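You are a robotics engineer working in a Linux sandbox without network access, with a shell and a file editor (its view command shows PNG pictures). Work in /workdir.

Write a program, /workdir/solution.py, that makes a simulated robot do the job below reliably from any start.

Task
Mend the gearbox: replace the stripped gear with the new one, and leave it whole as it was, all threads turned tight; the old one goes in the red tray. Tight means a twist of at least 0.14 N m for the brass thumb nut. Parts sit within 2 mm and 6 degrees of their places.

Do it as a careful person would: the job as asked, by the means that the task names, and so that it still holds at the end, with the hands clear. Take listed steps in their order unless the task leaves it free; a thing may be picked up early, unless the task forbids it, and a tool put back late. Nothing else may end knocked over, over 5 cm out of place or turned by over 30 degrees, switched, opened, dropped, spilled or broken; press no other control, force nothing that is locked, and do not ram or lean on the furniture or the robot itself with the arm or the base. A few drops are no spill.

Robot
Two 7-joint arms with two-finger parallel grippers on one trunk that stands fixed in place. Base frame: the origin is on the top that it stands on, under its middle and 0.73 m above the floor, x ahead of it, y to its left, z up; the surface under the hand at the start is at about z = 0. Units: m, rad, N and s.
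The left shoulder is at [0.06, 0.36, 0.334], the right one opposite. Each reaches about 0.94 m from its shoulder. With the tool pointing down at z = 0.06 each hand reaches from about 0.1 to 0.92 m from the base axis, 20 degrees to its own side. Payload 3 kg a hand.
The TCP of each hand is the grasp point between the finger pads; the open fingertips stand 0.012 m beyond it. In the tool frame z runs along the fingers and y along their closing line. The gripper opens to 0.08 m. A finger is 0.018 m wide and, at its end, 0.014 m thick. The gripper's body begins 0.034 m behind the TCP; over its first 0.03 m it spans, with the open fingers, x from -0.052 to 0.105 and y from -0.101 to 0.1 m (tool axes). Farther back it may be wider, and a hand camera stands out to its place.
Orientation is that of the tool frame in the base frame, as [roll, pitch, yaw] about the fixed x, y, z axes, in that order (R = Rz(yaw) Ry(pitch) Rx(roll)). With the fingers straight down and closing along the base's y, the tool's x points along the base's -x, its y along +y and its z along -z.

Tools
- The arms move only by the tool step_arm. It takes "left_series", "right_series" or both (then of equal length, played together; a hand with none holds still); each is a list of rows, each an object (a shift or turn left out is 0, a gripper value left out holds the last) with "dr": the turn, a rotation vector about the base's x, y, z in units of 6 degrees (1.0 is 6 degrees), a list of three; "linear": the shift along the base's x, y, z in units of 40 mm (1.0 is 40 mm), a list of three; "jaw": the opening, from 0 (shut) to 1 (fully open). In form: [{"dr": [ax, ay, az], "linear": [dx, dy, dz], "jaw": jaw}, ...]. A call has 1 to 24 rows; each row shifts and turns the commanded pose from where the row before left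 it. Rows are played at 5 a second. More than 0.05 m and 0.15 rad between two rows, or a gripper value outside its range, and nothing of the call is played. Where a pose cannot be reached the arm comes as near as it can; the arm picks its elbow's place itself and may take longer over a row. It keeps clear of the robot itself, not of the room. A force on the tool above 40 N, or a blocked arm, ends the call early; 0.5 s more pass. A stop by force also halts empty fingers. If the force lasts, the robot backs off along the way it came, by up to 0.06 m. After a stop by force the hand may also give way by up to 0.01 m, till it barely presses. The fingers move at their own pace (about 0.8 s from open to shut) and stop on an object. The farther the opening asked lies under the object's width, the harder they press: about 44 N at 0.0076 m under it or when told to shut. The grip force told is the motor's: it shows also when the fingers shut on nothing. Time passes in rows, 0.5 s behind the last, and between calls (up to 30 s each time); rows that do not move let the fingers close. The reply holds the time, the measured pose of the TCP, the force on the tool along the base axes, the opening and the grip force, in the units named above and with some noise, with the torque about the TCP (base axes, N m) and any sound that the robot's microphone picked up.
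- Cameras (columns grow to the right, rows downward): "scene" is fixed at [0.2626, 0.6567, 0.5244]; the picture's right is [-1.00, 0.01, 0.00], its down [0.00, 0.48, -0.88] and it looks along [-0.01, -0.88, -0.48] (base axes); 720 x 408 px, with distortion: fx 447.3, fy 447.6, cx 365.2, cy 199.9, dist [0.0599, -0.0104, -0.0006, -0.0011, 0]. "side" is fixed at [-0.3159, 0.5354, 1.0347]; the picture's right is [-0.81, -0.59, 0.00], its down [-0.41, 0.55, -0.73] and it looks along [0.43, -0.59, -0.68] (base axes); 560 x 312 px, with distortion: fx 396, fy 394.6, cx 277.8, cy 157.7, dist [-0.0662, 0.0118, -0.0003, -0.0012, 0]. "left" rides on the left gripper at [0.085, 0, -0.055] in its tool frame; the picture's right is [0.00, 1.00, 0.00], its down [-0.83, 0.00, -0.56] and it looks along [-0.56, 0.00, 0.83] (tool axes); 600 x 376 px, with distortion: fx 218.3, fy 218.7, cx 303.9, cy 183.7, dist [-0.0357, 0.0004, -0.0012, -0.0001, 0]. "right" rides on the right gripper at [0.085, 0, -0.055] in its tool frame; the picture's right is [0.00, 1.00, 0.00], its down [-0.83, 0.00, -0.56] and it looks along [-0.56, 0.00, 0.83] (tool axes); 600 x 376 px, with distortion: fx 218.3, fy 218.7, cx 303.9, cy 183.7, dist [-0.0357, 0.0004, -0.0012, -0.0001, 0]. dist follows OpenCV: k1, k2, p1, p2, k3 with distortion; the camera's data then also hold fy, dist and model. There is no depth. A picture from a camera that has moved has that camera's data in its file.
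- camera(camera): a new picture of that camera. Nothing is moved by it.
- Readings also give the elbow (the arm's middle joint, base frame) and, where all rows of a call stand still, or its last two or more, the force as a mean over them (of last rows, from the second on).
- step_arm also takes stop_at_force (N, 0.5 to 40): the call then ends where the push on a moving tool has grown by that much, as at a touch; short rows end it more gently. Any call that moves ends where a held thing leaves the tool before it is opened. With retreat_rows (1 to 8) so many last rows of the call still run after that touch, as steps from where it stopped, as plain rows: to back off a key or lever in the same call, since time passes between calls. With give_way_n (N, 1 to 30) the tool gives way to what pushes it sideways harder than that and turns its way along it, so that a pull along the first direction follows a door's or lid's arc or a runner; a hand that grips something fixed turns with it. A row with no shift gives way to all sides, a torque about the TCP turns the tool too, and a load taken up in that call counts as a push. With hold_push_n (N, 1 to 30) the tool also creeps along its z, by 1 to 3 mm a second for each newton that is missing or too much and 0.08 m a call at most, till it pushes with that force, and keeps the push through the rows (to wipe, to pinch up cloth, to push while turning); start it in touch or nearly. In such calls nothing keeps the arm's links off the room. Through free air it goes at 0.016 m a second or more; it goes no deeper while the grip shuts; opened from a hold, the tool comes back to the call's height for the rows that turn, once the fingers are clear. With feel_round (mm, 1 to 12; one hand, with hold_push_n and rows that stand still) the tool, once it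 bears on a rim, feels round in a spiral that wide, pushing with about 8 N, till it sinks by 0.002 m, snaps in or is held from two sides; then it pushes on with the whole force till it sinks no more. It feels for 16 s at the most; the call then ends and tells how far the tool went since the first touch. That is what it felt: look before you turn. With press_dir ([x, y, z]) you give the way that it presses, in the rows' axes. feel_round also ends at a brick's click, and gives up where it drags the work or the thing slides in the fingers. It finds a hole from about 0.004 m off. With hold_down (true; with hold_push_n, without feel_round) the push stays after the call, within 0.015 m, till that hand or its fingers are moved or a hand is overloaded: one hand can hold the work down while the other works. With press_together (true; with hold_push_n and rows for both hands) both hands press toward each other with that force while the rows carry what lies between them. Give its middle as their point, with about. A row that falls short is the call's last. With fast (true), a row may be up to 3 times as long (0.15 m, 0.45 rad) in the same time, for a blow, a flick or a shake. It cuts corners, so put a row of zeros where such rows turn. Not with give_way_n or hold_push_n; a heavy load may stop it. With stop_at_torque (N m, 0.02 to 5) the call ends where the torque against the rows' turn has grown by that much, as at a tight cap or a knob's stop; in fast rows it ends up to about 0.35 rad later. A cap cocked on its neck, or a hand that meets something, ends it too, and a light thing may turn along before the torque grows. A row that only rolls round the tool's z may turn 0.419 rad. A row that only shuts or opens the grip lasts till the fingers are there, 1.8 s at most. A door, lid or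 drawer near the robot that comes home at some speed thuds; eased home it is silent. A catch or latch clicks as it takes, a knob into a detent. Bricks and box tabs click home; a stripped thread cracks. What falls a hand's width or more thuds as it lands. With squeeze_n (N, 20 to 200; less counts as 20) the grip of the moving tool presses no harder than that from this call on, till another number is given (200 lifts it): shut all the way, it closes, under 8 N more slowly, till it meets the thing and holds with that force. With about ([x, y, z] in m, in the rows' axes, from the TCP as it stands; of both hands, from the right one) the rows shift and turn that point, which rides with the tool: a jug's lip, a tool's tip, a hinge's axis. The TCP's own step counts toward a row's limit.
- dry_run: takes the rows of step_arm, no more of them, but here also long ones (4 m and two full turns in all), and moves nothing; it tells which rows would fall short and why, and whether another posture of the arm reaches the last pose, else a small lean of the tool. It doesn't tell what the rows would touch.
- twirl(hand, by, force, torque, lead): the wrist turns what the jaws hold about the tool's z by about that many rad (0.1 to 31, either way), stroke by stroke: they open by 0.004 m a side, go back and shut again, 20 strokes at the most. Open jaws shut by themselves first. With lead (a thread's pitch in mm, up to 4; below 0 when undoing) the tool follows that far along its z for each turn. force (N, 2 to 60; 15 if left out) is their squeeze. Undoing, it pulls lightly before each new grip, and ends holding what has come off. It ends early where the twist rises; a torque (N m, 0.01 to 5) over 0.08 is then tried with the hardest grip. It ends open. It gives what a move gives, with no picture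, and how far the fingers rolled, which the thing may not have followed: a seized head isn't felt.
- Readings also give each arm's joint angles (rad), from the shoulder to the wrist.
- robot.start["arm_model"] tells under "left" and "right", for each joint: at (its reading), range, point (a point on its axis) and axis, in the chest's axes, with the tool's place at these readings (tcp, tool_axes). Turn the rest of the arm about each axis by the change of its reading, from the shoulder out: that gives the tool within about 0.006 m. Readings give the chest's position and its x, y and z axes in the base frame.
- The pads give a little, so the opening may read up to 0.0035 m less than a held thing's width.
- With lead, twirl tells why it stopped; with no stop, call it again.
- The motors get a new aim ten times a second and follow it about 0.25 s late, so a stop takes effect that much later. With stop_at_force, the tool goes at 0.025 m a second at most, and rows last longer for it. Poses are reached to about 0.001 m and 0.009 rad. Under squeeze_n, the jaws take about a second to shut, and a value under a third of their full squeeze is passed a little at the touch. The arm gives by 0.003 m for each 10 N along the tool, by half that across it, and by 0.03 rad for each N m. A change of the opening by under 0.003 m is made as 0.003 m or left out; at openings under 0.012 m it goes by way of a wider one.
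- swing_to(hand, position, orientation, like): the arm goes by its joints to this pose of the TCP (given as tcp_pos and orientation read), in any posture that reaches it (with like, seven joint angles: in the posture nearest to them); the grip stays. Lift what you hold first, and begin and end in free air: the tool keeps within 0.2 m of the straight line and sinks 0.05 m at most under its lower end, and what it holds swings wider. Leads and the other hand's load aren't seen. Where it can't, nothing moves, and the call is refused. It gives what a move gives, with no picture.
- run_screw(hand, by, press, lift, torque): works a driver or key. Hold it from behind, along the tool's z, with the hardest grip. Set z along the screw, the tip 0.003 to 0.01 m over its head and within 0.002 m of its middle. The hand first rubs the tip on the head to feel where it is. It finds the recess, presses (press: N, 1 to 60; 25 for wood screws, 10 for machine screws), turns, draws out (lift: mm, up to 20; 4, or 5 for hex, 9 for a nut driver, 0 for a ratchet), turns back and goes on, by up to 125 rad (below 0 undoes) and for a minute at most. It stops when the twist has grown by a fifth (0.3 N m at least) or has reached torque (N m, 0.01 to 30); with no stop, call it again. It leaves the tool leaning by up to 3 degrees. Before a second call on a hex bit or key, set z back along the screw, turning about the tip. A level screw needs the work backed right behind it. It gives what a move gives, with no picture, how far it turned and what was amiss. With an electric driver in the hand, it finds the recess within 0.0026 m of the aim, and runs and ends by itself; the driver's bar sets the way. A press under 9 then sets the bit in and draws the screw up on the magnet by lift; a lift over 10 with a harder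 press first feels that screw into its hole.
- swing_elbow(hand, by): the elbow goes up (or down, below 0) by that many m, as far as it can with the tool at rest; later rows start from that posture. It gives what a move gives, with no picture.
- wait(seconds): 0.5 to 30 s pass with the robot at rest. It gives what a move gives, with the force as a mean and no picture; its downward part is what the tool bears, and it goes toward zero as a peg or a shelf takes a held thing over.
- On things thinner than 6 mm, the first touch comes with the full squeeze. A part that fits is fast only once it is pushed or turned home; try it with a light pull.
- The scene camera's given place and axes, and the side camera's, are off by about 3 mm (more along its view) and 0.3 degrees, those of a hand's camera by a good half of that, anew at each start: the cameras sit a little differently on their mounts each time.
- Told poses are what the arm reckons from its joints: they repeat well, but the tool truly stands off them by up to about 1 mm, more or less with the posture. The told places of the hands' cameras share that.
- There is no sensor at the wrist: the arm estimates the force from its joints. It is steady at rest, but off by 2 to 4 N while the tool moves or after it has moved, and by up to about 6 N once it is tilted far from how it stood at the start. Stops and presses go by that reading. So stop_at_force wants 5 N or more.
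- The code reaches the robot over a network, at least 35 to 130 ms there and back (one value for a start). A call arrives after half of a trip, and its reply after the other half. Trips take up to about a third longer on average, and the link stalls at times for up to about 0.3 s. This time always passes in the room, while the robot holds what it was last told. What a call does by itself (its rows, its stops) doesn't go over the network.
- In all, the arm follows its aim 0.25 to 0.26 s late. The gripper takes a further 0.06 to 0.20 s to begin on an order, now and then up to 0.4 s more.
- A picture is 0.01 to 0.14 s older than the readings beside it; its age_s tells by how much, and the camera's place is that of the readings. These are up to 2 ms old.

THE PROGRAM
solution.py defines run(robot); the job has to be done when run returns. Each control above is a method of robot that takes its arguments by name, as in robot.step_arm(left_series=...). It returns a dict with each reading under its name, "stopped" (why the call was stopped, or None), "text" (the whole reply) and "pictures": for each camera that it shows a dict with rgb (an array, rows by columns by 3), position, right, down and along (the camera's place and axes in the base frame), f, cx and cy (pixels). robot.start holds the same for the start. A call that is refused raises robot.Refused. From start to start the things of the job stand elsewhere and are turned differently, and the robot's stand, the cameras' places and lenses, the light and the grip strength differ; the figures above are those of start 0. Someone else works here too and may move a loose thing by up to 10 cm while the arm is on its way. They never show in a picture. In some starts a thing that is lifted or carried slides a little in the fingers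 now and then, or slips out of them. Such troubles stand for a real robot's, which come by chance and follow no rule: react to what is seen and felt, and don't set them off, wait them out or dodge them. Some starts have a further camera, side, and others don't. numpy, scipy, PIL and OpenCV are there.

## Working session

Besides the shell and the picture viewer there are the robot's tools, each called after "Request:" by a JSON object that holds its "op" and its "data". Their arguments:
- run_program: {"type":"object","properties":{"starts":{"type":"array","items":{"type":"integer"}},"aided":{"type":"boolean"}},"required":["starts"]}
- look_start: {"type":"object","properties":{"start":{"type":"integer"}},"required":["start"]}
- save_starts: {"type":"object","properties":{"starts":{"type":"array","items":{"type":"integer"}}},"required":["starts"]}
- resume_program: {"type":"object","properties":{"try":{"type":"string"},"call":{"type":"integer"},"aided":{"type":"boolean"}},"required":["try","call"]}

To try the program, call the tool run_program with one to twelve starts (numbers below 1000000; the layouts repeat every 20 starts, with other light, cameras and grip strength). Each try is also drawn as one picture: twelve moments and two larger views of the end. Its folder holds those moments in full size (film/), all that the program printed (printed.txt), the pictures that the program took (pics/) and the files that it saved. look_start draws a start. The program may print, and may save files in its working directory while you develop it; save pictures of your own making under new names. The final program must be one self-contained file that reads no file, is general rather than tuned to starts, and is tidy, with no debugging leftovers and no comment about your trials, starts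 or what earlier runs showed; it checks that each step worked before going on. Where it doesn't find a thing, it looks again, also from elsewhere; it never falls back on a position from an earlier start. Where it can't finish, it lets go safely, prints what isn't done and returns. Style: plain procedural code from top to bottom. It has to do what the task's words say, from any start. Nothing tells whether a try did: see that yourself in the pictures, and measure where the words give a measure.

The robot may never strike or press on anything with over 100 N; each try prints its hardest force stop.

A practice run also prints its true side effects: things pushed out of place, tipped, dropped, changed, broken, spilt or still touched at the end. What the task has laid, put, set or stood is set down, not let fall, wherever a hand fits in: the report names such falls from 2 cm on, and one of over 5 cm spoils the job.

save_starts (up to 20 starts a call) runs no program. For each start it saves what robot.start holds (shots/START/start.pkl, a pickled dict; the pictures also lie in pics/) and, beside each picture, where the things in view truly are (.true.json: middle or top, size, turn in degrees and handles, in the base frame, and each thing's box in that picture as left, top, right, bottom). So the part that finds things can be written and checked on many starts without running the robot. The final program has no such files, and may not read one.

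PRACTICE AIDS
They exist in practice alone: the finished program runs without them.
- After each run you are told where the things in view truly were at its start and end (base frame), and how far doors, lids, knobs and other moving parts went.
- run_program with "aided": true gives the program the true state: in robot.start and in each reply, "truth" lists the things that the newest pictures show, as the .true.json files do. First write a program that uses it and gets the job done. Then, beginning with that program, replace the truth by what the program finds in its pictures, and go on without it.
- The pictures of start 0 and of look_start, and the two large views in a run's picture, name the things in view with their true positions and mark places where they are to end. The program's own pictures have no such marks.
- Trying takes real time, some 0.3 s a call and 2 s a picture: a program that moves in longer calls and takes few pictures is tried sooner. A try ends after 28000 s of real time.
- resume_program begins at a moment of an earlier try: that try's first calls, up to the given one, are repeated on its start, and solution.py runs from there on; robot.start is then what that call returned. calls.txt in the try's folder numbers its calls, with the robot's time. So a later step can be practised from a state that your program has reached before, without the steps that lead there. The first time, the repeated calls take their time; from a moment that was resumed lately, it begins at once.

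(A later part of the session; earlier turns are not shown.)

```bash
        raise Setback(f"the {name} is stuck")


def held_squarely(view):
    """Looks at the held part. Returns whether it sits as it was taken, straight under the hand."""
    name = S.held
    expected = view.tool @ S.grip
    T, quality = locate_part([view], name, expected, [0.002, 0.0005, 0.0003, 0, 0.05, 0.03 * (name == "lid")],
                             axes=view.tool[:3, :3])
    grip = np.linalg.inv(view.tool) @ T
    moved = np.linalg.norm(apply(grip, PARTS[name].middle) - apply(S.grip, PARTS[name].middle))
    if quality < 0.35 or moved > 0.0015 or tilt_of(grip @ frame(rotation=DOWN)) > 0.08:
        S.grip = grip if quality > 0.35 else S.grip
        return False
    if name == "lid":
        S.grip = frame(S.grip[:3, 3], grip[:3, :3])
    return True


def hold(name, hand):
    """Gets a part into a hand, from wherever it is."""
    for _ in range(4):
        if S.held:
            if S.held == name and S.hand == hand and held_squarely(look()):
                return
            set_down()
        if name in S.fitted:
            take_off(name, hand)
        else:
            pick(name, hand)
    raise Setback(f"the {name} could not be taken squarely")


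def sink(goal, entry):
    """Lowers the held part over its pin until it is stopped. Returns how far above the goal that is."""
    glide(raised(goal, entry + 0.008), 0.01)
    while measured()[2, 3] > goal[2, 3] + entry + 0.0025:
        miss = goal[:2, 3] - measured()[:2, 3]
        shift([*(0.6 * miss * (np.abs(miss) > 0.00025)), -0.001])
        if S.aim[S.hand][2, 3] < goal[2, 3] + entry - 0.002:
            break
    while True:
        height = measured()[2, 3] - goal[2, 3]
        lag = measured()[2, 3] - S.aim[S.hand][2, 3]
        if lag > (0.002 if height < 0.002 else 0.004) or height < -0.005:
            return height
        step = 0.004 if 0.005 < height < entry - 0.005 and lag < 0.0015 else 0.0015
        if shift(-step * UP):
            return height


def seated_pose(name):
    """The tool pose that puts the held part in its seat."""
    goal = seat_of(name) @ np.linalg.inv(S.grip)
    if name == "lid" or name == "knob" and abs(yaw_of(goal) - middle_yaw(goal[:3, 3])) < WRIST_RANGE:
        return goal
    rotation = work_pose(name)[:3, :3]
    return frame(seat_of(name)[:3, 3] - rotation @ S.grip[:3, 3], rotation)


def thread_on(name):
    """Brings the held part down its pin: to its seat, or a nut to the start of its thread."""
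    stop = THREAD if "nut" in name else 0
    entry = PARTS[name].entry - stop
    travel(raised(seated_pose(name), stop + entry + 0.012))
    if not held_squarely(check_gearbox()):
        set_down()
        raise Setback(f"the {name} slid in the fingers")
    goal = raised(seated_pose(name), stop)
    for x, y, yaw in ((0, 0, 0), (1.5, 0, 0), (-1.5, 0, 0), (0, 1.5, 0.015), (0, -1.5, -0.015)):
        tried = nudged(goal, np.array([x * MM, y * MM, 0, 0, 0, yaw * (name == "lid")]), goal[:3, :3])
        if sink(tried, entry) < (0.0018 if stop else 0.003):
            return
    glide(raised(goal, entry + 0.012), 0.005)
    set_down()
    raise Setback(f"the {name} does not go on its pin")


def press_knob():
    """Pushes the knob home in small steps, until it snaps."""
    for _ in range(9):
        if "heard" in S.reading["text"] or S.reading[S.hand + "_contact_force"][2] > 34:
            break
        shift(-0.0012 * UP)


def run_down(name):
    """Turns a nut down its thread until the twist rises."""
    start, fall = work_pose(name), STROKE / (2 * np.pi) * PITCH
    for stroke in range(14):
        if stroke < 6:
            play([jaw_row(0)] + roll_rows(-STROKE, -fall), squeeze_n=20)
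        else:
            set_jaws(0, squeeze_n=30)
            if play(roll_rows(-STROKE, -fall, 0.22), stop_at_torque=0.15):
                return
        swing_jaws(name, raised(start, max(0, THREAD - (stroke + 1) * fall)))
    raise Setback(f"the {name} does not run down")


def tighten(name):
    """Turns a nut that has run down, with the full grip, until the wrist feels that it is tight."""
    start = work_pose(name)
    for _ in range(4):
        swing_jaws(name, frame(start[:3, 3], turn(-STROKE / 2 * UP) @ start[:3, :3]))
        shift_yaw = [row(rotation=-0.05 * UP)]
        play(shift_yaw)
        slack = twist()
        set_jaws(0, squeeze_n=200)
        for _ in range(18):
            play(shift_yaw)
            if twist() - slack > 0.3:
                break
        loaded = twist()
        set_jaws(0.031)
        if loaded - max(slack, twist()) > 0.24:
            return
    raise Setback(f"the {name} does not get tight")


def lay_aside(name):
    if name not in S.loose:
        if S.held != name:
            (take_off if name in S.fitted else pick)(name, "left")
        set_down()


def discard(name):
    """Stands a part in the red tray."""
    hold(name, "right")
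    find_tray()
    at = apply(S.tray, (0.013 + PARTS[name].grip) * UP)
    options = np.array([tool_at(at, yaw) for yaw in middle_yaw(at) + np.linspace(-2, 2, 21)])
    room = roominess(height_map(), options, gape(name), BOARD)
    costs = np.where(room > 0, np.abs(np.linspace(-1, 1, 21)) - room, np.inf)
    goal = options[first_in_reach(options, costs, [S.hand] * len(options))]
    travel(raised(goal, 0.10))
    score, T = find_pattern([look()], RED, 0.022, tray_pattern)[0]
    if np.linalg.norm(T[:2, 3] - S.tray[:2, 3]) > 0.025:
        raise Setback("the red tray is not where it was seen")
    travel(raised(goal, 0.025))
    touch_down(goal)
    T = measured() @ S.grip
    let_go()
    S.loose[name] = frame([*T[:2, 3], 0.013])
    if not still_there(name, look(), depth=0.002):
        del S.loose[name]
        raise Setback(f"the {name} is not in the tray")


def put_on(name):
    """Puts a part in its place on the gearbox."""
    hold(name, "left")
    thread_on(name)
    if name == "knob":
        press_knob()
    if "nut" in name:
        S.held = None
        run_down(name)
        tighten(name)
        glide(raised(S.aim[S.hand], 0.035), 0.02)
    else:
        let_go()
    check_seated(name)
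    S.fitted.append(name)


def get_bearings(_):
    """Finds the gearbox and the new gear."""
    views = find_gearbox()
    S.back = S.box[0, 3] + 0.118
    calibrate(list(views))
    search("new gear", views)


# ---------------------------------------------------------------- the job

STEPS = (
    (get_bearings, None, "find the gearbox and the new gear"),
    (lay_aside, "knob", "pull the knob off"),
    (lay_aside, "first nut", "undo the first nut"),
    (lay_aside, "second nut", "undo the second nut"),
    (lay_aside, "lid", "lift the lid off"),
    (discard, "old gear", "put the old gear in the red tray"),
    (put_on, "new gear", "put the new gear in"),
    (put_on, "lid", "put the lid on"),
    (put_on, "first nut", "tighten the first nut"),
    (put_on, "second nut", "tighten the second nut"),
    (put_on, "knob", "press the knob on"),
)


def persist(step, name):
    """Tries a step until it works out. Returns whether it did."""
    for _ in range(5):
        try:
            step(name)
            return True
        except (Setback, S.robot.Refused) as reason:
            print(f"Setback: {reason}.")
    return False


def withdraw(_):
    """Sets down whatever is still held, and takes the hand away."""
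    if S.held:
        set_down()
    rest()


def run(robot):
    S.robot, S.reading = robot, robot.start
    S.aim, S.mount, S.calibrated = {}, {}, set()
    S.box = S.tray = S.held = S.grip = None
    S.fitted, S.loose = ["old gear", "lid", "first nut", "second nut", "knob"], {}
    for S.hand in ("left", "right"):
        S.aim[S.hand], S.mount[S.hand] = measured(), np.zeros(6)
    use("left")
    for number, (step, name, _) in enumerate(STEPS):
        if not persist(step, name):
            print("Not done: " + "; ".join(words for _, _, words in STEPS[number:]) + ".")
            break
    else:
        print("The gearbox is mended, and the old gear is in the red tray.")
    persist(withdraw, None)
EOF
cat > z_debug.py <<'EOF'


# ================================================================ practice-only logging
import pickle as _pk, time as _tm, traceback as _tb
_D = SimpleNamespace(depth=0, n=0, truth=[])
def _f(x):
    if isinstance(x, np.ndarray) and x.shape == (4, 4):
        R = x[:3, :3] if x[2, 2] > -0.3 else x[:3, :3] @ DOWN
        return '<%.1f %.1f %.1f y%.3f t%.3f%s>' % (*(x[:3, 3] * 1e3), heading(R), np.arccos(np.clip(R[2, 2], -1, 1)), '' if x[2, 2] > -0.3 else 'v')
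    if isinstance(x, (float, np.floating)): return '%.4g' % x
    if isinstance(x, (tuple, list)): return '(' + ' '.join(_f(a) for a in x[:6]) + ')'
    if isinstance(x, np.ndarray): return str(np.round(x * 1e3, 1).tolist()) if x.size < 8 else '[]'
    if isinstance(x, SimpleNamespace): return '#%s' % getattr(x, 'n', '')
    return str(x)[:40]
def _log(*a): print('%6.1f' % S.reading['time_s'], '.' * _D.depth, *a, flush=True)
def _wrap(name, enter=True, nargs=3):
    g = globals()
    if name not in g: return
    f = g[name]
    def w(*a, **k):
        if enter: _log(name, *[_f(x) for x in a[:nargs]])
        _D.depth += 1; t = _tm.process_time()
        try: r = f(*a, **k)
        finally: _D.depth -= 1
        t = _tm.process_time() - t
        if r is not None or not enter: _log(name, *([] if enter else [_f(x) for x in a[:nargs]]), '->', _f(r), 'cpu %.1f' % t if t > 1 else '')
        return r
    g[name] = w
_look = look
def look():
    real = S.robot.camera; got = {}
    class R:
        def camera(self, **k): got['r'] = real(**k); return got['r']
    robot, S.robot = S.robot, R()
    try: v = _look()
    finally: S.robot = robot
    _D.n += 1; v.n = _D.n; T = got['r'].get('truth') or []; _D.truth = T
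    st = {k: getattr(S, k, None) for k in ('hand', 'box', 'tray', 'held', 'grip', 'fitted', 'loose', 'mount', 'back')}
    _pk.dump(dict(pic=got['r']['pictures'][S.hand], r={k: x for k, x in S.reading.items() if k not in ('pictures', 'truth')}, truth=T, state=st), open('v%03d.pkl' % _D.n, 'wb'))
    short = lambda t: '%s%s y%s t%s' % (t['name'].split()[-1] if 'strip' not in t['name'] else 'old', [round(c * 1e3) for c in t['centre']], t.get('yaw'), t.get('tilt'))
    near = [short(t) for t in T if 'centre' in t and any(k in t['name'] for k in ('gear', 'nut', 'knob')) and 'leaf' not in t['name'] and np.linalg.norm(np.array(t['centre']) - v.tool[:3, 3]) < 0.075]
    _log('look', v.n, _f(v.tool), 'w %.1f' % (opening() * 1e3), 'held %s %s' % (S.held, _f(v.tool @ S.grip)) if S.held else '', *near)
    return v
_locate = locate
def locate(views, pieces, T, spread, *a, **k):
    r = _locate(views, pieces, T, spread, *a, **k)
    if not getattr(_D, 'quiet', 0): _log('  fit', _f(T), '->', _f(r), _f(S.mount[S.hand]) if k.get('calibrate') else '')
    return r
_recognise = recognise
def recognise(*a):
    _D.quiet = 1
    try: r = _recognise(*a)
    finally: _D.quiet = 0
    _log('  recognise', a[1], _f(a[2]), '->', _f(r)); return r
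_play = play
def play(rows, **k):
    try: return _play(rows, **k)
    finally:
        r = S.reading; x = [l[:90] for l in r['text'].split('\n') if not l.startswith(('left', 'right', 'chest', 'time_s', 'stops so far'))]
        if x or _D.verbose: _log('    play', len(rows), _f(measured()), 'lag %.1f' % (1e3 * (measured()[2, 3] - S.aim[S.hand][2, 3])), 'F', r[S.hand + '_contact_force'], 'M', twist(), 'w %.1f' % (opening() * 1e3), r[S.hand + '_finger_force'], *x)
_D.verbose = 0
def _loud(name):
    g = globals()
    if name not in g: return
    f = g[name]
    def w(*a, **k):
        _D.verbose += 1
        try: return f(*a, **k)
        finally: _D.verbose -= 1
    g[name] = w
for _n in 'sink press_knob tighten run_down take_off touch_down'.split(): _loud(_n)
for _n in 'find_gearbox calibrate find_tray search inspect take_off pick set_down unscrew thread_on sink press_knob run_down tighten touch_down rest check_seated'.split(): _wrap(_n)
for _n in 'choose_grasp choose_spot blobs held_squarely still_there in_reach'.split(): _wrap(_n, False)
_persist = persist
def persist(step, name):
    _log('=====', step.__name__, name); return _persist(step, name)
_run = run
def run(robot):
    try: _run(robot)
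    except Exception:
        _tb.print_exc(); raise
    finally: print('\n'.join([' ' * 150] * 12))
EOF
cd /workdir; cat > mk.sh <<'EOF'
#!/bin/bash
cd /workdir; cat src/a_shapes.py src/b_sight.py src/c_motion.py src/d_job.py > solution.py
for f in "$@"; do cat src/$f.py >> solution.py; done
python3 -c "import runpy; runpy.run_path('solution.py')" && wc -l solution.py
EOF
chmod +x mk.sh; ./mk.sh; cat > off.py <<'EOF'
"""offline helpers: exec the clean sources, load saved views"""
import pickle,glob,sys,time
exec(''.join(open(f'/workdir/src/{f}.py').read() for f in ('a_shapes','b_sight','c_motion','d_job')))
np.set_printoptions(suppress=True,precision=2,linewidth=160)
S.mount={'left':np.zeros(6),'right':np.zeros(6)}; S.box=S.tray=S.held=S.grip=None; S.loose={}; S.fitted=["old gear","lid","first nut","second nut","knob"]; S.hand='left'; S.back=0.371; S.calibrated=set()
def load(f,state=False):
    D=pickle.load(open(f,'rb')); h=D.get('hand') or D.get('state',{}).get('hand','left')
    if state:
        for k,x in D['state'].items(): setattr(S,k,x)
    S.hand=h; S.reading=D['r']; S.robot=SimpleNamespace(camera=lambda camera:{'pictures':{h:D['pic']}})
    v=look(); v.rgb=D['pic']['rgb']; v.truth=D.get('truth') or []; return v
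def F(x):
    return '<%.1f %.1f %.1f y%.3f t%.3f>' % (*(x[:3,3]*1e3),heading(x[:3,:3]),tilt_of(x))
def draw(v,pieces,at=None,half=55,sc=5,blockers=()):
    im=cv2.resize((255*(v.rgb[...,::-1]/255.)**0.7).astype(np.uint8),None,fx=sc,fy=sc,interpolation=cv2.INTER_CUBIC)
    if pieces:
        for q in project(v,outline(v,pieces,blockers)[0]): cv2.circle(im,tuple(np.round((q+0.5)*sc-0.5).astype(int)),1,(0,0,255),-1)
    if at is not None:
        c=np.clip(project(v,np.array(at)),half,np.array([600,376])-half); a=((c-half)*sc).astype(int); im=im[a[1]:a[1]+2*half*sc,a[0]:a[0]+2*half*sc]
    return im[::-1,::-1].copy()
def sheet(ims,cols,f='/tmp/a.png'):
    ims=list(ims)+[0*ims[0]]*(-len(ims)%cols); cv2.imwrite(f,np.vstack([np.hstack(ims[i:i+cols]) for i in range(0,len(ims),cols)]))
EOF
cat > /tmp/t.py <<'EOF'
exec(open('/workdir/off.py').read())
for d in sorted(glob.glob('runs/0*/over.pkl')):
    S.mount['left']=np.zeros(6); S.loose={}
    v=load(d); t=time.time(); P=find_pattern([v],BLUE,0.016,plate_pattern)[:4]; print(d,[(round(s,2),F(T)) for s,T in P[:3]],'%.1f'%(time.time()-t))
    fits=[locate([v],gearbox(),T,[0.01,0.01,0,0,0,0.1],reaches=(8,6,4,3,2)) for s,T in P]; print('   ',[(F(T),round(q,2)) for T,q in fits],'%.1f'%(time.time()-t))
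    S.box=max(fits,key=lambda f:f[1])[0]
    s,T=find_pattern([v],RED,0.022,tray_pattern)[0]; print('   tray',s,F(T))
    V=[v]+[load(f) for f in sorted(glob.glob(d[:-8]+'c*.pkl'))[:5]]; t=time.time()
    T,q=locate(V,gearbox(),S.box,[0.005,0.005,0.0005,0,0,0.03],reaches=(8,6,4,3,2,2,2),calibrate=True); print('   cal',F(T),q,S.mount['left']*1e3,'%.1f'%(time.time()-t)); S.box=T
    t=time.time(); B=blobs([v,V[1]],'new gear'); print('   blobs',np.array(B)*1e3,'%.1f'%(time.time()-t),[x['centre'] for x in v.truth if x['name']=='gear'])
    for c in B[:2]:
        T,m=recognise([v,V[1]],'new gear',c); print('     ',F(T),m,'%.1f'%(time.time()-t))
EOF
python3 /tmp/t.py
```

```text
1265 solution.py
runs/008_start0/over.pkl [(np.float32(0.34), '<252.0 -102.0 0.0 y0.000 t0.000>'), (np.float32(0.29), '<532.0 350.0 0.0 y0.314 t0.000>'), (np.float32(0.29), '<530.0 356.0 0.0 y0.209 t0.000>')] 0.7
    [('<252.3 -103.3 -0.0 y-0.002 t0.000>', np.float32(0.84)), ('<533.1 352.8 -0.0 y0.326 t0.000>', np.float32(0.18)), ('<530.3 357.0 -0.0 y0.274 t0.000>', np.float32(0.15)), ('<252.3 -103.3 -0.0 y-0.002 t0.000>', np.float32(0.84))] 1.1
   tray 0.77645123 <260.0 146.0 0.0 y0.000 t0.000>
   cal <252.7 -102.4 -0.6 y0.003 t0.000> 0.75366354 [-0.58  1.31 -3.26 -0.14  4.32  2.19] 0.7
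   blobs [[ 244. -304.   24.]
 [ 384. -188.   16.]
 [ 384. -280.   24.]
 [ 412. -288.   48.]
 [ 384.  -40.   24.]] 0.8 [[0.239, -0.315, 0.025]]
      <240.7 -310.7 26.4 y1.252 t2.962> 1.4172757930472994 1.4
      <378.7 -177.4 21.2 y-1.337 t1.494> 0.7731645823956368 2.0
runs/008_start6/over.pkl [(np.float32(0.26), '<534.0 500.0 0.0 y1.780 t0.000>'), (np.float32(0.24), '<528.0 492.0 0.0 y1.676 t0.000>'), (np.float32(0.23), '<248.0 48.0 0.0 y0.000 t0.000>')] 0.7
    [('<537.2 498.5 0.0 y1.790 t0.000>', np.float32(0.26)), ('<538.7 495.1 0.0 y1.744 t0.000>', np.float32(0.21)), ('<248.7 47.3 -0.0 y-0.003 t0.000>', np.float32(0.81)), ('<534.5 501.0 0.0 y1.860 t0.000>', np.float32(0.26))] 0.9
   tray 0.6803124 <260.0 296.0 0.0 y0.000 t0.000>
   cal <252.3 46.9 -0.4 y-0.001 t0.000> 0.73538053 [-1.28  3.54 -1.01 -2.31  1.54 -1.61] 0.7
   blobs [[ 292. -200.   48.]
 [ 412. -108.   32.]
 [ 388.  -88.  120.]
 [ 432.  112.   16.]
 [ 424.   -8.    8.]] 0.8 [[0.298, -0.208, 0.025]]
      <297.1 -205.8 31.6 y-0.037 t0.273> 0.8834369185182026 1.5
      <438.0 -114.3 16.8 y-3.119 t1.822> 0.9416549372987256 2.1
runs/008_start9/over.pkl [(np.float32(0.32), '<256.0 -54.0 0.0 y0.000 t0.000>'), (np.float32(0.28), '<542.0 412.0 0.0 y0.314 t0.000>'), (np.float32(0.28), '<542.0 418.0 0.0 y0.209 t0.000>')] 0.7
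    [('<255.6 -54.2 -0.0 y-0.004 t0.000>', np.float32(0.88)), ('<542.8 416.1 0.0 y0.427 t0.000>', np.float32(0.13)), ('<534.9 427.2 0.0 y0.326 t0.000>', np.float32(0.15)), ('<568.1 366.3 -0.0 y-1.381 t0.000>', np.float32(0.19))] 1.0
   tray 0.7308942 <266.0 194.0 0.0 y0.000 t0.000>
   cal <253.8 -53.3 0.0 y-0.003 t0.000> 0.7647916 [ 0.65 -0.43 -2.16  2.27  0.39 -0.75] 0.7
   blobs [[ 392. -232.   16.]
 [ 416.  -20.   16.]
 [ 412.  -48.   16.]
 [ 420. -244.   64.]
 [ 444. -264.   24.]] 0.8 [[0.227, -0.273, 0.025]]
      <401.0 -218.2 9.4 y-2.061 t1.416> 0.9400234283338139 1.5
      <412.5 -7.9 22.8 y-1.634 t1.530> 0.7994204477725835 2.1
runs/015_start0/over.pkl [(np.float32(0.35), '<252.0 -104.0 0.0 y0.000 t0.000>'), (np.float32(0.29), '<258.0 -104.0 0.0 y0.105 t0.000>'), (np.float32(0.29), '<532.0 350.0 0.0 y0.314 t0.000>')] 0.7
    [('<252.3 -103.6 -0.0 y0.001 t0.000>', np.float32(0.84)), ('<252.3 -103.6 -0.0 y0.001 t0.000>', np.float32(0.84)), ('<533.6 354.3 -0.0 y0.339 t0.000>', np.float32(0.16)), ('<535.3 354.1 -0.0 y0.234 t0.000>', np.float32(0.14))] 1.0
   tray 0.7650286 <262.0 146.0 0.0 y0.000 t0.000>
   cal <252.9 -102.5 0.1 y0.004 t0.000> 0.75736505 [-0.49  1.85 -3.76  0.69  4.45  1.59] 0.7
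   blobs [[ 236. -312.   32.]
 [ 384. -280.   24.]
 [ 384. -188.   16.]
 [ 380.  -48.   32.]
 [ 412. -284.   64.]] 0.8 [[0.239, -0.315, 0.025]]
      <239.1 -315.1 18.9 y-0.040 t0.043> 1.0808072882702076 1.5
      <374.2 -268.4 28.6 y-0.673 t1.600> 0.8612892352736784 2.2
runs/015_start13/over.pkl [(np.float32(0.26), '<570.0 372.0 0.0 y-1.466 t0.000>'), (np.float32(0.26), '<566.0 370.0 0.0 y-1.361 t0.000>'), (np.float32(0.25), '<534.0 410.0 0.0 y0.314 t0.000>')] 0.8
    [('<567.1 372.4 0.0 y-1.544 t0.000>', np.float32(0.24)), ('<562.2 365.8 -0.0 y-1.401 t0.000>', np.float32(0.23)), ('<534.8 407.8 -0.0 y0.323 t0.000>', np.float32(0.2)), ('<529.3 413.3 0.0 y0.218 t0.000>', np.float32(0.17))] 1.1
   tray 0.7100439 <262.0 196.0 0.0 y0.000 t0.000>
   cal <565.8 369.2 -0.0 y-1.550 t0.000> 0.29935688 [-0.82 -0.41 -0.48 -0.3  -3.45 -2.15] 0.6
   blobs [[ 228. -176.   24.]
 [ 516.  228.   32.]
 [ 388. -228.   16.]
 [ 380. -284.   96.]
 [ 404. -308.   80.]] 1.0 [[0.233, -0.178, 0.025]]
      <231.4 -178.1 8.5 y0.073 t0.010> 1.6177048015478126 1.7
      <508.2 225.8 34.2 y0.473 t1.612> 0.98558609630836 2.3
runs/015_start7/over.pkl [(np.float32(0.37), '<250.0 -54.0 0.0 y0.000 t0.000>'), (np.float32(0.31), '<256.0 -54.0 0.0 y0.105 t0.000>'), (np.float32(0.29), '<456.0 368.0 0.0 y2.409 t0.000>')] 0.7
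    [('<250.3 -54.5 0.0 y0.003 t0.000>', np.float32(0.82)), ('<250.3 -54.5 0.0 y0.003 t0.000>', np.float32(0.82)), ('<452.0 368.2 -0.0 y2.384 t0.000>', np.float32(0.25)), ('<537.2 419.8 0.0 y0.383 t0.000>', np.float32(0.15))] 1.1
   tray 0.7432703 <258.0 198.0 0.0 y0.000 t0.000>
   cal <252.6 -53.2 0.7 y0.003 t0.000> 0.7254737 [ 0.81  2.08 -0.11  0.13 -0.01  4.22] 1.2
   blobs [[ 320. -200.   32.]
 [ 316. -172.  104.]
 [ 392. -212.   24.]
 [ 388. -268.   72.]
 [ 412. -284.   72.]] 0.8 [[0.323, -0.2, 0.025]]
      <321.9 -199.3 20.6 y0.040 t0.062> 1.3737385518312353 1.6
      <314.0 -174.8 95.7 y-0.038 t1.429> 0.8452230772818444 2.3
```

```bash
cd /workdir && ls && cat mk.sh && wc -l src/* && cat src/a_shapes.py
```

```text
crop.py
dev
mk.sh
mont.py
off.py
pics
runs
shots
solution.py
src
start0
tab.py
#!/bin/bash
cd /workdir; cat src/a_shapes.py src/b_sight.py src/c_motion.py src/d_job.py > solution.py
for f in "$@"; do cat src/$f.py >> solution.py; done
python3 -c "import runpy; runpy.run_path('solution.py')" && wc -l solution.py
  199 src/a_shapes.py
  286 src/b_sight.py
  199 src/c_motion.py
  581 src/d_job.py
   82 src/z_debug.py
 1347 total
"""Mends the gearbox: knob, nuts and lid come off, the gears are swapped, and all goes back on.

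Things are found by colour and then measured by fitting their outlines to the edges in the pictures
of the hand cameras. Places are 4x4 frames in metres; the sizes of shapes are given in millimetres.
"""
from types import SimpleNamespace

import cv2
import numpy as np
from scipy.ndimage import distance_transform_edt, uniform_filter1d
from scipy.spatial.transform import Rotation

MM = 0.001
UP = np.array([0.0, 0.0, 1.0])
DOWN = np.diag([-1.0, 1.0, -1.0])

# What the program knows as it goes along; filled in by run().
S = SimpleNamespace()


class Setback(Exception):
    """A step did not work out."""


# ---------------------------------------------------------------- frames

def turn(vector):
    return Rotation.from_rotvec(vector).as_matrix()


def frame(at=(0, 0, 0), rotation=np.eye(3)):
    T = np.eye(4)
    T[:3, :3], T[:3, 3] = rotation, at
    return T


def apply(T, points):
    return np.asarray(points) @ T[:3, :3].T + T[:3, 3]


def raised(T, height):
    return frame(height * UP) @ T


def nudged(T, step, axes=np.eye(3)):
    """T shifted by step[:3] and turned about its own origin by step[3:], along the given axes."""
    return frame(T[:3, 3] + axes @ step[:3], turn(axes @ step[3:]) @ T[:3, :3])


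def unit(v):
    return v / np.maximum(np.linalg.norm(v, axis=-1, keepdims=True), 1e-12)


def wrap(angle):
    return (angle + np.pi) % (2 * np.pi) - np.pi


def heading(rotation):
    """The part of a rotation that is about the vertical."""
    _, _, z, w = Rotation.from_matrix(rotation).as_quat()
    return wrap(2 * np.arctan2(z, w))


def tilt_of(T):
    return np.arccos(np.clip(T[2, 2], -1, 1))


def tool_at(at, yaw, lean=0.0):
    """A tool pose with the fingers down; a lean above 0 lifts the camera's side."""
    return frame(at, turn(yaw * UP) @ turn([0, lean, 0]) @ DOWN)


# ---------------------------------------------------------------- shapes

def ring(radius, sides=32, at=(0, 0)):
    angles = np.arange(sides) * 2 * np.pi / sides
    return np.column_stack([np.cos(angles), np.sin(angles)]) * radius + at


def oblong(x0, x1, y0, y1, radius=0):
    if not radius:
        return np.array([[x1, y1], [x0, y1], [x0, y0], [x1, y0]], float)
    centres = oblong(x0 + radius, x1 - radius, y0 + radius, y1 - radius)
    return np.array([centre + radius * np.array([np.cos(a), np.sin(a)])
                     for k, centre in enumerate(centres)
                     for a in (k + np.linspace(0, 1, 5)) * np.pi / 2])


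def lug(centre, degrees, length):
    angles = np.linspace(-np.pi / 2, np.pi / 2, 11)
    points = np.vstack([8 * np.column_stack([np.cos(angles), np.sin(angles)]),
                        [[-length, 8], [-length, -8]]])
    return points @ turn(np.radians(degrees) * UP)[:2, :2].T + centre


def solid(low, z0, z1, high=None, rims=("sharp", "sharp"), sides=True):
    """A convex prism with points along its edges.

    A "sharp" rim shows wherever it faces the camera, a "round" one only as a silhouette, and None
    not at all. An edge point holds its place, its direction, the normals of its two faces, a place
    just outside the solid, and whether it is sharp.
    """
    A = np.column_stack([low, np.full(len(low), z0)]) * MM
    B = np.column_stack([low if high is None else high, np.full(len(low), z1)]) * MM
    A2, B2 = np.roll(A, -1, 0), np.roll(B, -1, 0)
    normals = unit(np.cross(A2 - A, B - A))
    edges = []
    for k, normal in enumerate(normals):
        for a, b, other, style, inward in ((A[k], A2[k], -UP, rims[0], UP),
                                           (B[k], B2[k], UP, rims[1], -UP),
                                           (A[k], B[k], normals[k - 1], sides and "sharp", 0 * UP)):
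            count = max(1, round(np.linalg.norm(b - a) / 0.002)) if style else 0
            for share in np.arange(count) + 0.5:
                p = a + share / count * (b - a)
                edges.append([*p, *unit(b - a), *normal, *other,
                              *(p + 0.0003 * normal + 0.0002 * inward),
                              style == "sharp" and normal @ other < 0.8])
    return SimpleNamespace(normals=np.vstack([normals, UP, -UP]), corners=np.vstack([A, B]),
                           offsets=np.r_[(normals * A).sum(1), z1 * MM, -z0 * MM],
                           edges=np.array(edges).reshape(-1, 16))


def bulk(low, z0, z1, high=None):
    """A solid that only hides things and stands in the way."""
    return solid(low, z0, z1, high, rims=(None, None), sides=False)


def hole(radius, z, at=(0, 0), facing=1):
    """The rim of a hole in a level face."""
    A = np.column_stack([ring(radius, 12, at), np.full(12, z)]) * MM
    B = np.roll(A, -1, 0)
    middle, face = (A + B) / 2, np.tile(facing * UP, (12, 1))
    edges = np.column_stack([middle, unit(B - A), face, face, middle + 0.0002 * face, np.ones(12)])
    return SimpleNamespace(normals=UP[None], corners=A, offsets=np.array([-1.0]), edges=edges)


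def fingers(opening):
    half = opening / MM / 2
    shape = []
    for side in (1, -1):
        tip, low, high = (oblong(-x, x, *sorted((side * (half + a), side * (half + b))))
                          for x, a, b in ((10, -0.5, 16), (12, 8, 42), (10.5, 1, 18)))
        shape += [bulk(tip, -9, 13), bulk(low, -40, -5, high)]
    return shape


# The gearbox's frame lies under its spindle, level with the table, with y toward the motor.
BOARD = 0.009
STUDS = ((56, 12), (-36, -40))
CASE = oblong(-20, 36, -36, 26, 5)
LUGS = [lug(STUDS[0], 0, 22), lug(STUDS[1], 201.8, 21.5)]
STAND = ([solid(oblong(-55, 70, -60, 140), 9, 15.7), solid(CASE, 43, 66)]
         + [solid(outline, 58.3, 66) for outline in LUGS]
         + [solid(ring(2.6, 12), 86, 99.4, rims=(None, "round"))]
         + [solid(ring(3, 12, at), 69, 78, rims=(None, "round")) for at in STUDS]
         + [bulk(oblong(-14, 46, 38, 56), 20, 88), bulk(oblong(-30, 62, 56, 140), 20, 100),
            bulk(oblong(4, 28, 60, 140), 100, 112), bulk(oblong(-40, 72, 140, 150), 9, 112),
            bulk(oblong(10, 22, 150, 190), 50, 65)])
LID = ([solid(outline, 0, 3) for outline in [CASE] + LUGS]
       + [solid(ring(12), 3, 21, rims=(None, "sharp")), hole(2.95, 21)]
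       + [hole(3.4, 3, at) for at in STUDS])
NUT = [solid(ring(10.7), 2.5, 14), bulk(ring(6), 0, 2.4), hole(3, 14)]
KNOB = [solid(ring(7.5), 0, 19, rims=("sharp", None)),
        solid(ring(10.5), 20, 24, rims=("round", "round"))]
GEAR = [solid(ring(13.9), 0, 11), solid(ring(6.95, 24), 11, 32, rims=(None, "sharp")),
        hole(2.65, 32)]

# Colours: the logarithms of red over green and of blue over green, and the spread of each.
GREEN = ((-0.35, -0.85), (0.15, 0.45))
BRASS = ((0.22, -1.05), (0.15, 0.30))
BEIGE = ((0.02, -0.18), (0.06, 0.10))
WHITE = ((0.00, -0.02), (0.08, 0.10))
BROWN = ((0.38, -0.58), (0.10, 0.20))
BLUE = ((-0.30, 0.30), (0.20, 0.22))
RED = ((1.05, -0.10), (0.35, 0.40))


def part(shape, colour, seat, middle, size, grip, width, entry):
    """A part's looks and handling, from millimetres.

    seat: its place on the gearbox; middle, size: the centre and radius of its bulk; grip: the height
    of the TCP over its base; width: across the grip; entry: how far above its seat it meets its pin.
    """
    return SimpleNamespace(shape=shape, colour=colour, seat=frame(np.array(seat) * MM),
                           middle=np.array(middle) * MM, size=size * MM, grip=grip * MM,
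                           width=width * MM, entry=entry * MM,
                           corners=np.vstack([s.corners for s in shape]))


PARTS = {
    "knob": part(KNOB, GREEN, (0, 0, 91), (0, 0, 14), 11, 18, 19.3, 10.5),
    "first nut": part(NUT, BRASS, (*STUDS[0], 69), (0, 0, 8), 10, 16.5, 20.5, 9.5),
    "second nut": part(NUT, BRASS, (*STUDS[1], 69), (0, 0, 8), 10, 16.5, 20.5, 9.5),
    "lid": part(LID, BEIGE, (0, 0, 66), (7, -4, 5), 30, 20, 23.2, 16),
    "old gear": part(GEAR, BROWN, (0, 0, 51), (0, 0, 11), 14, 31, 13, 50),
    "new gear": part(GEAR, WHITE, (0, 0, 51), (0, 0, 11), 14, 31, 13, 50),
}
```

```bash
cd /workdir && cat src/b_sight.py
```

```text
# ---------------------------------------------------------------- pictures

def look():
    """A picture by the working hand's camera."""
    picture = S.robot.camera(camera=S.hand)["pictures"][S.hand]
    axes = np.column_stack([picture["right"], picture["down"], picture["along"]])
    rgb = picture["rgb"].astype(np.float32)
    soft = cv2.GaussianBlur(rgb, (0, 0), 0.8) + 4
    return SimpleNamespace(
        light=cv2.GaussianBlur((rgb / 255) ** 1.5, (0, 0), 0.6),
        tint=np.log(soft[..., [0, 2]] / soft[..., [1]]),
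        camera=frame(picture["position"], Rotation.from_matrix(axes).as_matrix()),
        focal=np.array([picture["f"], picture["fy"]]), dist=picture["dist"],
        centre=np.array([picture["cx"], picture["cy"]]),
        hand=S.hand, tool=measured(), fingers=fingers(opening()))


def eye(view):
    """The camera's frame, corrected for how it sits on its mount."""
    return nudged(view.camera, S.mount[view.hand], view.camera[:3, :3])


def project(view, points):
    q = apply(np.linalg.inv(eye(view)), points)
    depth = np.maximum(q[..., 2], 1e-3)
    x, y = q[..., 0] / depth, q[..., 1] / depth
    k1, k2, p1, p2, k3 = view.dist
    r2 = np.minimum(x * x + y * y, 4.0)
    scale = 1 + r2 * (k1 + r2 * (k2 + r2 * k3))
    return np.stack([x * scale + 2 * p1 * x * y + p2 * (r2 + 2 * x * x),
                     y * scale + 2 * p2 * x * y + p1 * (r2 + 2 * y * y)], -1) * view.focal + view.centre


def in_picture(view, pixels):
    """Whether pixels lie in the picture and above the strip that shows the hand's own body."""
    height, width = view.tint.shape[:2]
    return ((pixels > 5) & (pixels < (width - 6, 0.87 * height))).all(-1)


def hides(body, T, points, origin):
    """Which points a solid at T hides from the origin."""
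    inverse = np.linalg.inv(T)
    a = apply(inverse, points) @ body.normals.T - body.offsets
    b = body.normals @ apply(inverse, origin) - body.offsets
    share = a / np.where(a == b, 1, a - b)
    enter = np.where((a > 0) & (b <= 0), share, 0).max(1)
    leave = np.where((a <= 0) & (b > 0), share, 1).min(1)
    return ~((a > 0) & (b > 0)).any(1) & (enter < leave)


# ---------------------------------------------------------------- fitting outlines

def outline(view, pieces, blockers):
    """The points of the pieces' edges that show in a view, and their normals in the picture.

    A piece is a pair of a shape and its frame. Blockers are pieces that only hide.
    """
    origin = eye(view)[:3, 3]
    bodies = [(body, T) for shape, T in pieces for body in shape]
    found = []
    for owner, (body, T) in enumerate(bodies):
        sight = apply(np.linalg.inv(T), origin) - body.edges[:, :3]
        first, second = ((sight * body.edges[:, k:k + 3]).sum(1) > 0 for k in (6, 9))
        edges = body.edges[(first != second) | (first & (body.edges[:, 15] > 0))]
        found.append(np.column_stack([apply(T, edges[:, :3]), edges[:, 3:6] @ T[:3, :3].T,
                                      apply(T, edges[:, 12:15]), np.full(len(edges), owner)]))
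    found = np.vstack(found)
    found = found[in_picture(view, project(view, found[:, :3]))]
    bodies += [(body, T) for shape, T in [*blockers, (view.fingers, view.tool)] for body in shape]
    for owner, (body, T) in enumerate(bodies):
        found = found[~hides(body, T, found[:, 6:9], origin) | (found[:, 9] == owner)]
    points = found[:, :3]
    along = unit(project(view, points + 1e-4 * found[:, 3:6]) - project(view, points))
    return points, np.column_stack([-along[:, 1], along[:, 0]])


def contrast(change):
    red, green, blue = np.moveaxis(change, -1, 0)
    return np.sqrt(change.mean(-1) ** 2 + 4 * (red - green) ** 2 + 2.25 * (blue - green) ** 2) / 1.5


def nearest_edges(view, pixels, normals, reach):
    """For each pixel, how far along its normal the likeliest edge lies, and how clear that is."""
    steps = np.arange(-reach - 3, reach + 3.01, 0.5)
    profile = 0
    for aside in (-1, 0, 1):
        starts = pixels + aside * normals[:, ::-1] * (1, -1)
        at = (starts[:, None] + steps[:, None] * normals[:, None]).astype(np.float32)
        profile = profile + cv2.remap(view.light, at[..., 0], at[..., 1], cv2.INTER_CUBIC,
                                      borderMode=cv2.BORDER_REPLICATE) / 3
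    level = uniform_filter1d(profile, 15, axis=1, mode="nearest")[:, 1:-1] + 0.01
    change, steps, each = profile[:, 2:] - profile[:, :-2], steps[1:-1], np.arange(len(pixels))
    size = contrast(change / level)
    inner = size[:, 4:-4]
    peak = (inner >= size[:, 3:-5]) & (inner > size[:, 5:-3])
    k = np.argmax(peak * np.sqrt(inner) * np.exp(-0.85 * (steps[4:-4] / reach) ** 2), 1) + 4
    found = peak[each, k - 4]
    size = contrast(change / level[each, k][:, None])
    k += np.argmax([size[each, k + j] for j in range(-2, 3)], 0) - 2
    before, top, after = size[each, k - 1], size[each, k], size[each, k + 1]
    fine = np.clip(0.25 * (before - after) / np.minimum(before - 2 * top + after, -1e-9), -0.5, 0.5)
    return found * (steps[k] + fine), found * np.clip((top - 0.02) / 0.08, 0, 1)


def locate(views, pieces, T, spread, blockers=(), axes=np.eye(3), reaches=(6, 4, 3, 2, 2),
           calibrate=False):
    """Fits pieces that ride on the frame T to the edges in the views.

    spread tells how far T may be off, in shift and turn along the axes. With calibrate the camera's
    seat on the hand is fitted too. Returns the better T and the share of the outline that was found.
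    """
    hand = views[0].hand
    spread = np.maximum([*spread, *([0.002] * 3 + [0.004] * 3 if calibrate else [])], 1e-7)
    x = np.zeros(len(spread))

    def place(x):
        if calibrate:
            S.mount[hand] = x[6:]
        return nudged(T, x[:6], axes)

    def misses(x):
        now = place(x)
        return np.concatenate([(project(view, apply(now, points)) * normals).sum(1) - target
                               for view, points, normals, target in seen])

    for reach in reaches:
        now, seen, trust = place(x), [], []
        for view in views:
            points, normals = outline(view, [(shape, now @ at) for shape, at in pieces], blockers)
            if len(points):
                pixels = project(view, points)
                offsets, clarity = nearest_edges(view, pixels, normals, reach)
                seen.append((view, apply(np.linalg.inv(now), points), normals,
                             (pixels * normals).sum(1) + offsets))
                trust += list(clarity)
        if len(trust) < 12:
            return T, 0.0
        miss, step = misses(x), 0 * x
        slopes = np.column_stack([(misses(x + 1e-6 * e) - miss) / 1e-6 for e in np.eye(len(x))])
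        for power in (1, 1, 2, 2, 2, 2):
            weighted = slopes.T * (trust / (1 + (4 * (miss + slopes @ step) / reach) ** 2) ** power)
            step = np.linalg.solve(weighted @ slopes + np.diag(spread ** -2),
                                   -weighted @ miss - x / spread ** 2)
        x = x + step
    return place(x), np.mean(trust * (np.abs(miss + slopes @ step) < 0.8))


def gearbox(but=None):
    """The pieces of the gearbox as it now stands, in its own frame."""
    return [(STAND, frame())] + [(PARTS[name].shape, PARTS[name].seat)
                                 for name in S.fitted if name != but]


def surroundings(but=None):
    """The pieces of all that is known to stand about."""
    return ([(shape, S.box @ at) for shape, at in gearbox(but)]
            + [(PARTS[name].shape, T) for name, T in S.loose.items() if name != but])


def in_hand(view):
    return [(PARTS[S.held].shape, view.tool @ S.grip)] if S.held else []


def locate_part(views, name, T, spread, **options):
    blockers = surroundings(name) + (in_hand(views[0]) if name != S.held else [])
    return locate(views, [(PARTS[name].shape, frame())], T, spread, blockers, **options)


# ---------------------------------------------------------------- finding by colour

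# A map of the table as seen from above.
CELL = 0.002
MAP = np.stack(np.meshgrid(np.arange(0.0, 0.66, CELL), np.arange(-0.7, 0.7, CELL), indexing="ij"), -1)


def likeness(view, colour):
    return np.exp(-0.5 * (((view.tint - colour[0]) / colour[1]) ** 2).sum(-1)).astype(np.float32)


def within(points, x0, x1, y0, y1):
    return ((points > (x0 * MM, y0 * MM)) & (points < (x1 * MM, y1 * MM))).all(-1)


def plate_pattern(points):
    """Where the stand's plate shows, and where it must not."""
    plate = within(points, -55, 70, -60, 140)
    covered = within(points, -22, 38, -38, 140) | within(points, -30, 62, 45, 140)
    return plate & ~covered, covered | (within(points, -70, 85, -75, 130) & ~plate)


def tray_pattern(points):
    tray = within(points, -60, 60, -50, 50)
    return tray, within(points, -80, 80, -70, 70) & ~tray


def find_pattern(views, colour, height, pattern):
    """The best places for a level pattern of one colour: (score, frame) for each turn, best first."""
    points = np.dstack([MAP, np.full(MAP.shape[:2], height)])
    total, count = 0, 0
    for view in views:
        pixels = project(view, points).astype(np.float32)
        shown = in_picture(view, pixels)
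        total = total + shown * cv2.remap(likeness(view, colour), pixels, None, cv2.INTER_LINEAR)
        count = count + shown
    plan = (total / np.maximum(count, 1)).astype(np.float32)
    grid = (np.moveaxis(np.mgrid[-85:86, -85:86], 0, -1)) * CELL
    places = []
    for yaw in np.radians(np.arange(0, 360, 6)):
        rotation = turn(yaw * UP)
        inside, outside = pattern(grid @ rotation[:2, :2])
        kernel = (inside / inside.sum() - outside / outside.sum()).astype(np.float32)
        score = cv2.filter2D(plan, -1, kernel, borderType=cv2.BORDER_CONSTANT)
        best = np.unravel_index(score.argmax(), score.shape)
        places.append((score[best], frame([*MAP[best], 0], rotation)))
    return sorted(places, key=lambda place: -place[0])


def blobs(views, name, around=None):
    """Places where at least two views show a patch of the part's colour and size, best first."""
    part = PARTS[name]
    places = MAP[::2, ::2].reshape(-1, 2)
    if around is not None:
        places = places[np.linalg.norm(places - around[:2], axis=1) < 0.04]
    points = np.vstack([np.column_stack([places, np.full(len(places), z)])
                        for z in np.arange(0.008, 0.125, 0.008)])
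    scores = []
    for view in views:
        sums = cv2.integral(likeness(view, part.colour))
        pixels = project(view, points)
        radius = part.size * view.focal[0] / np.linalg.norm(points - view.camera[:3, 3], axis=1)
        patches = []
        for share in (0.7, 1.4, 2.2):
            (x0, y0), (x1, y1) = (np.clip(np.round(pixels + 0.5 + side * share * radius[:, None]), 0,
                                          view.tint.shape[1::-1]).astype(int).T for side in (-1, 1))
            patches.append((sums[y1, x1] + sums[y0, x0] - sums[y0, x1] - sums[y1, x0],
                            (x1 - x0) * (y1 - y0)))
        (core, core_area), (near, near_area), (wide, wide_area) = patches
        score = core / np.maximum(core_area, 1) - 1.5 * (wide - near) / np.maximum(wide_area - near_area, 1)
        scores.append(score * in_picture(view, pixels))
    score = np.sort(scores, 0)[-2:].mean(0) + np.sort(scores, 0)[-2]
    for other, T in [*S.loose.items(), *((other, seat_of(other)) for other in S.fitted)]:
        if other != name and PARTS[other].colour == part.colour:
            score[np.linalg.norm(points - apply(T, part.middle), axis=1) < 0.016] = 0
    found = []
    while len(found) < 5 and score.max() > 0.3:
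        found.append(points[score.argmax()])
        score[np.linalg.norm(points[:, :2] - found[-1][:2], axis=1) < 2 * part.size] = 0
    return found


def coverage(views, name, T):
    """How well the part's colour fills its silhouette at T, and only that."""
    shares = []
    for view in views:
        like = likeness(view, PARTS[name].colour) > 0.2
        mask = np.zeros(like.shape, np.uint8)
        for body in PARTS[name].shape:
            pixels = np.clip(project(view, apply(T, body.corners)), -1000, 2000)
            cv2.fillConvexPoly(mask, cv2.convexHull((16 * pixels).astype(np.int32)), 1, shift=4)
        near = cv2.dilate(mask, np.ones((13, 13), np.uint8)) > 0
        shares.append((like & (mask > 0)).sum() / max(1, ((like & near) | (mask > 0)).sum()))
    return np.sort(shares)[-2:].mean()


def recognise(views, name, centre):
    """Tries every way in which a part can lie about a centre. Returns the best pose and its merit."""
    part = PARTS[name]
    yaws = [turn(yaw * UP) for yaw in np.radians(np.arange(0, 360, 20))]
    if name == "lid":
        ways = yaws
    else:
        ways = [np.eye(3), turn([np.pi, 0, 0])] + [yaw @ turn([0, np.pi / 2, 0]) for yaw in yaws]
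    tried = []
    for rotation in ways:
        T = frame(centre - rotation @ part.middle, rotation)
        T, quality = locate_part(views, name, T, [0.005] * 3 + [0.1, 0.1, 0.2], reaches=(7, 5, 3))
        tried.append((quality + coverage(views, name, T), T))
    T = max(tried, key=lambda each: each[0])[1]
    T, quality = locate_part(views, name, T, [0.003] * 3 + [0.1] * 3, reaches=(4, 3, 2, 2))
    return T, quality + coverage(views, name, T)


def seat_of(name):
    return S.box @ PARTS[name].seat
```

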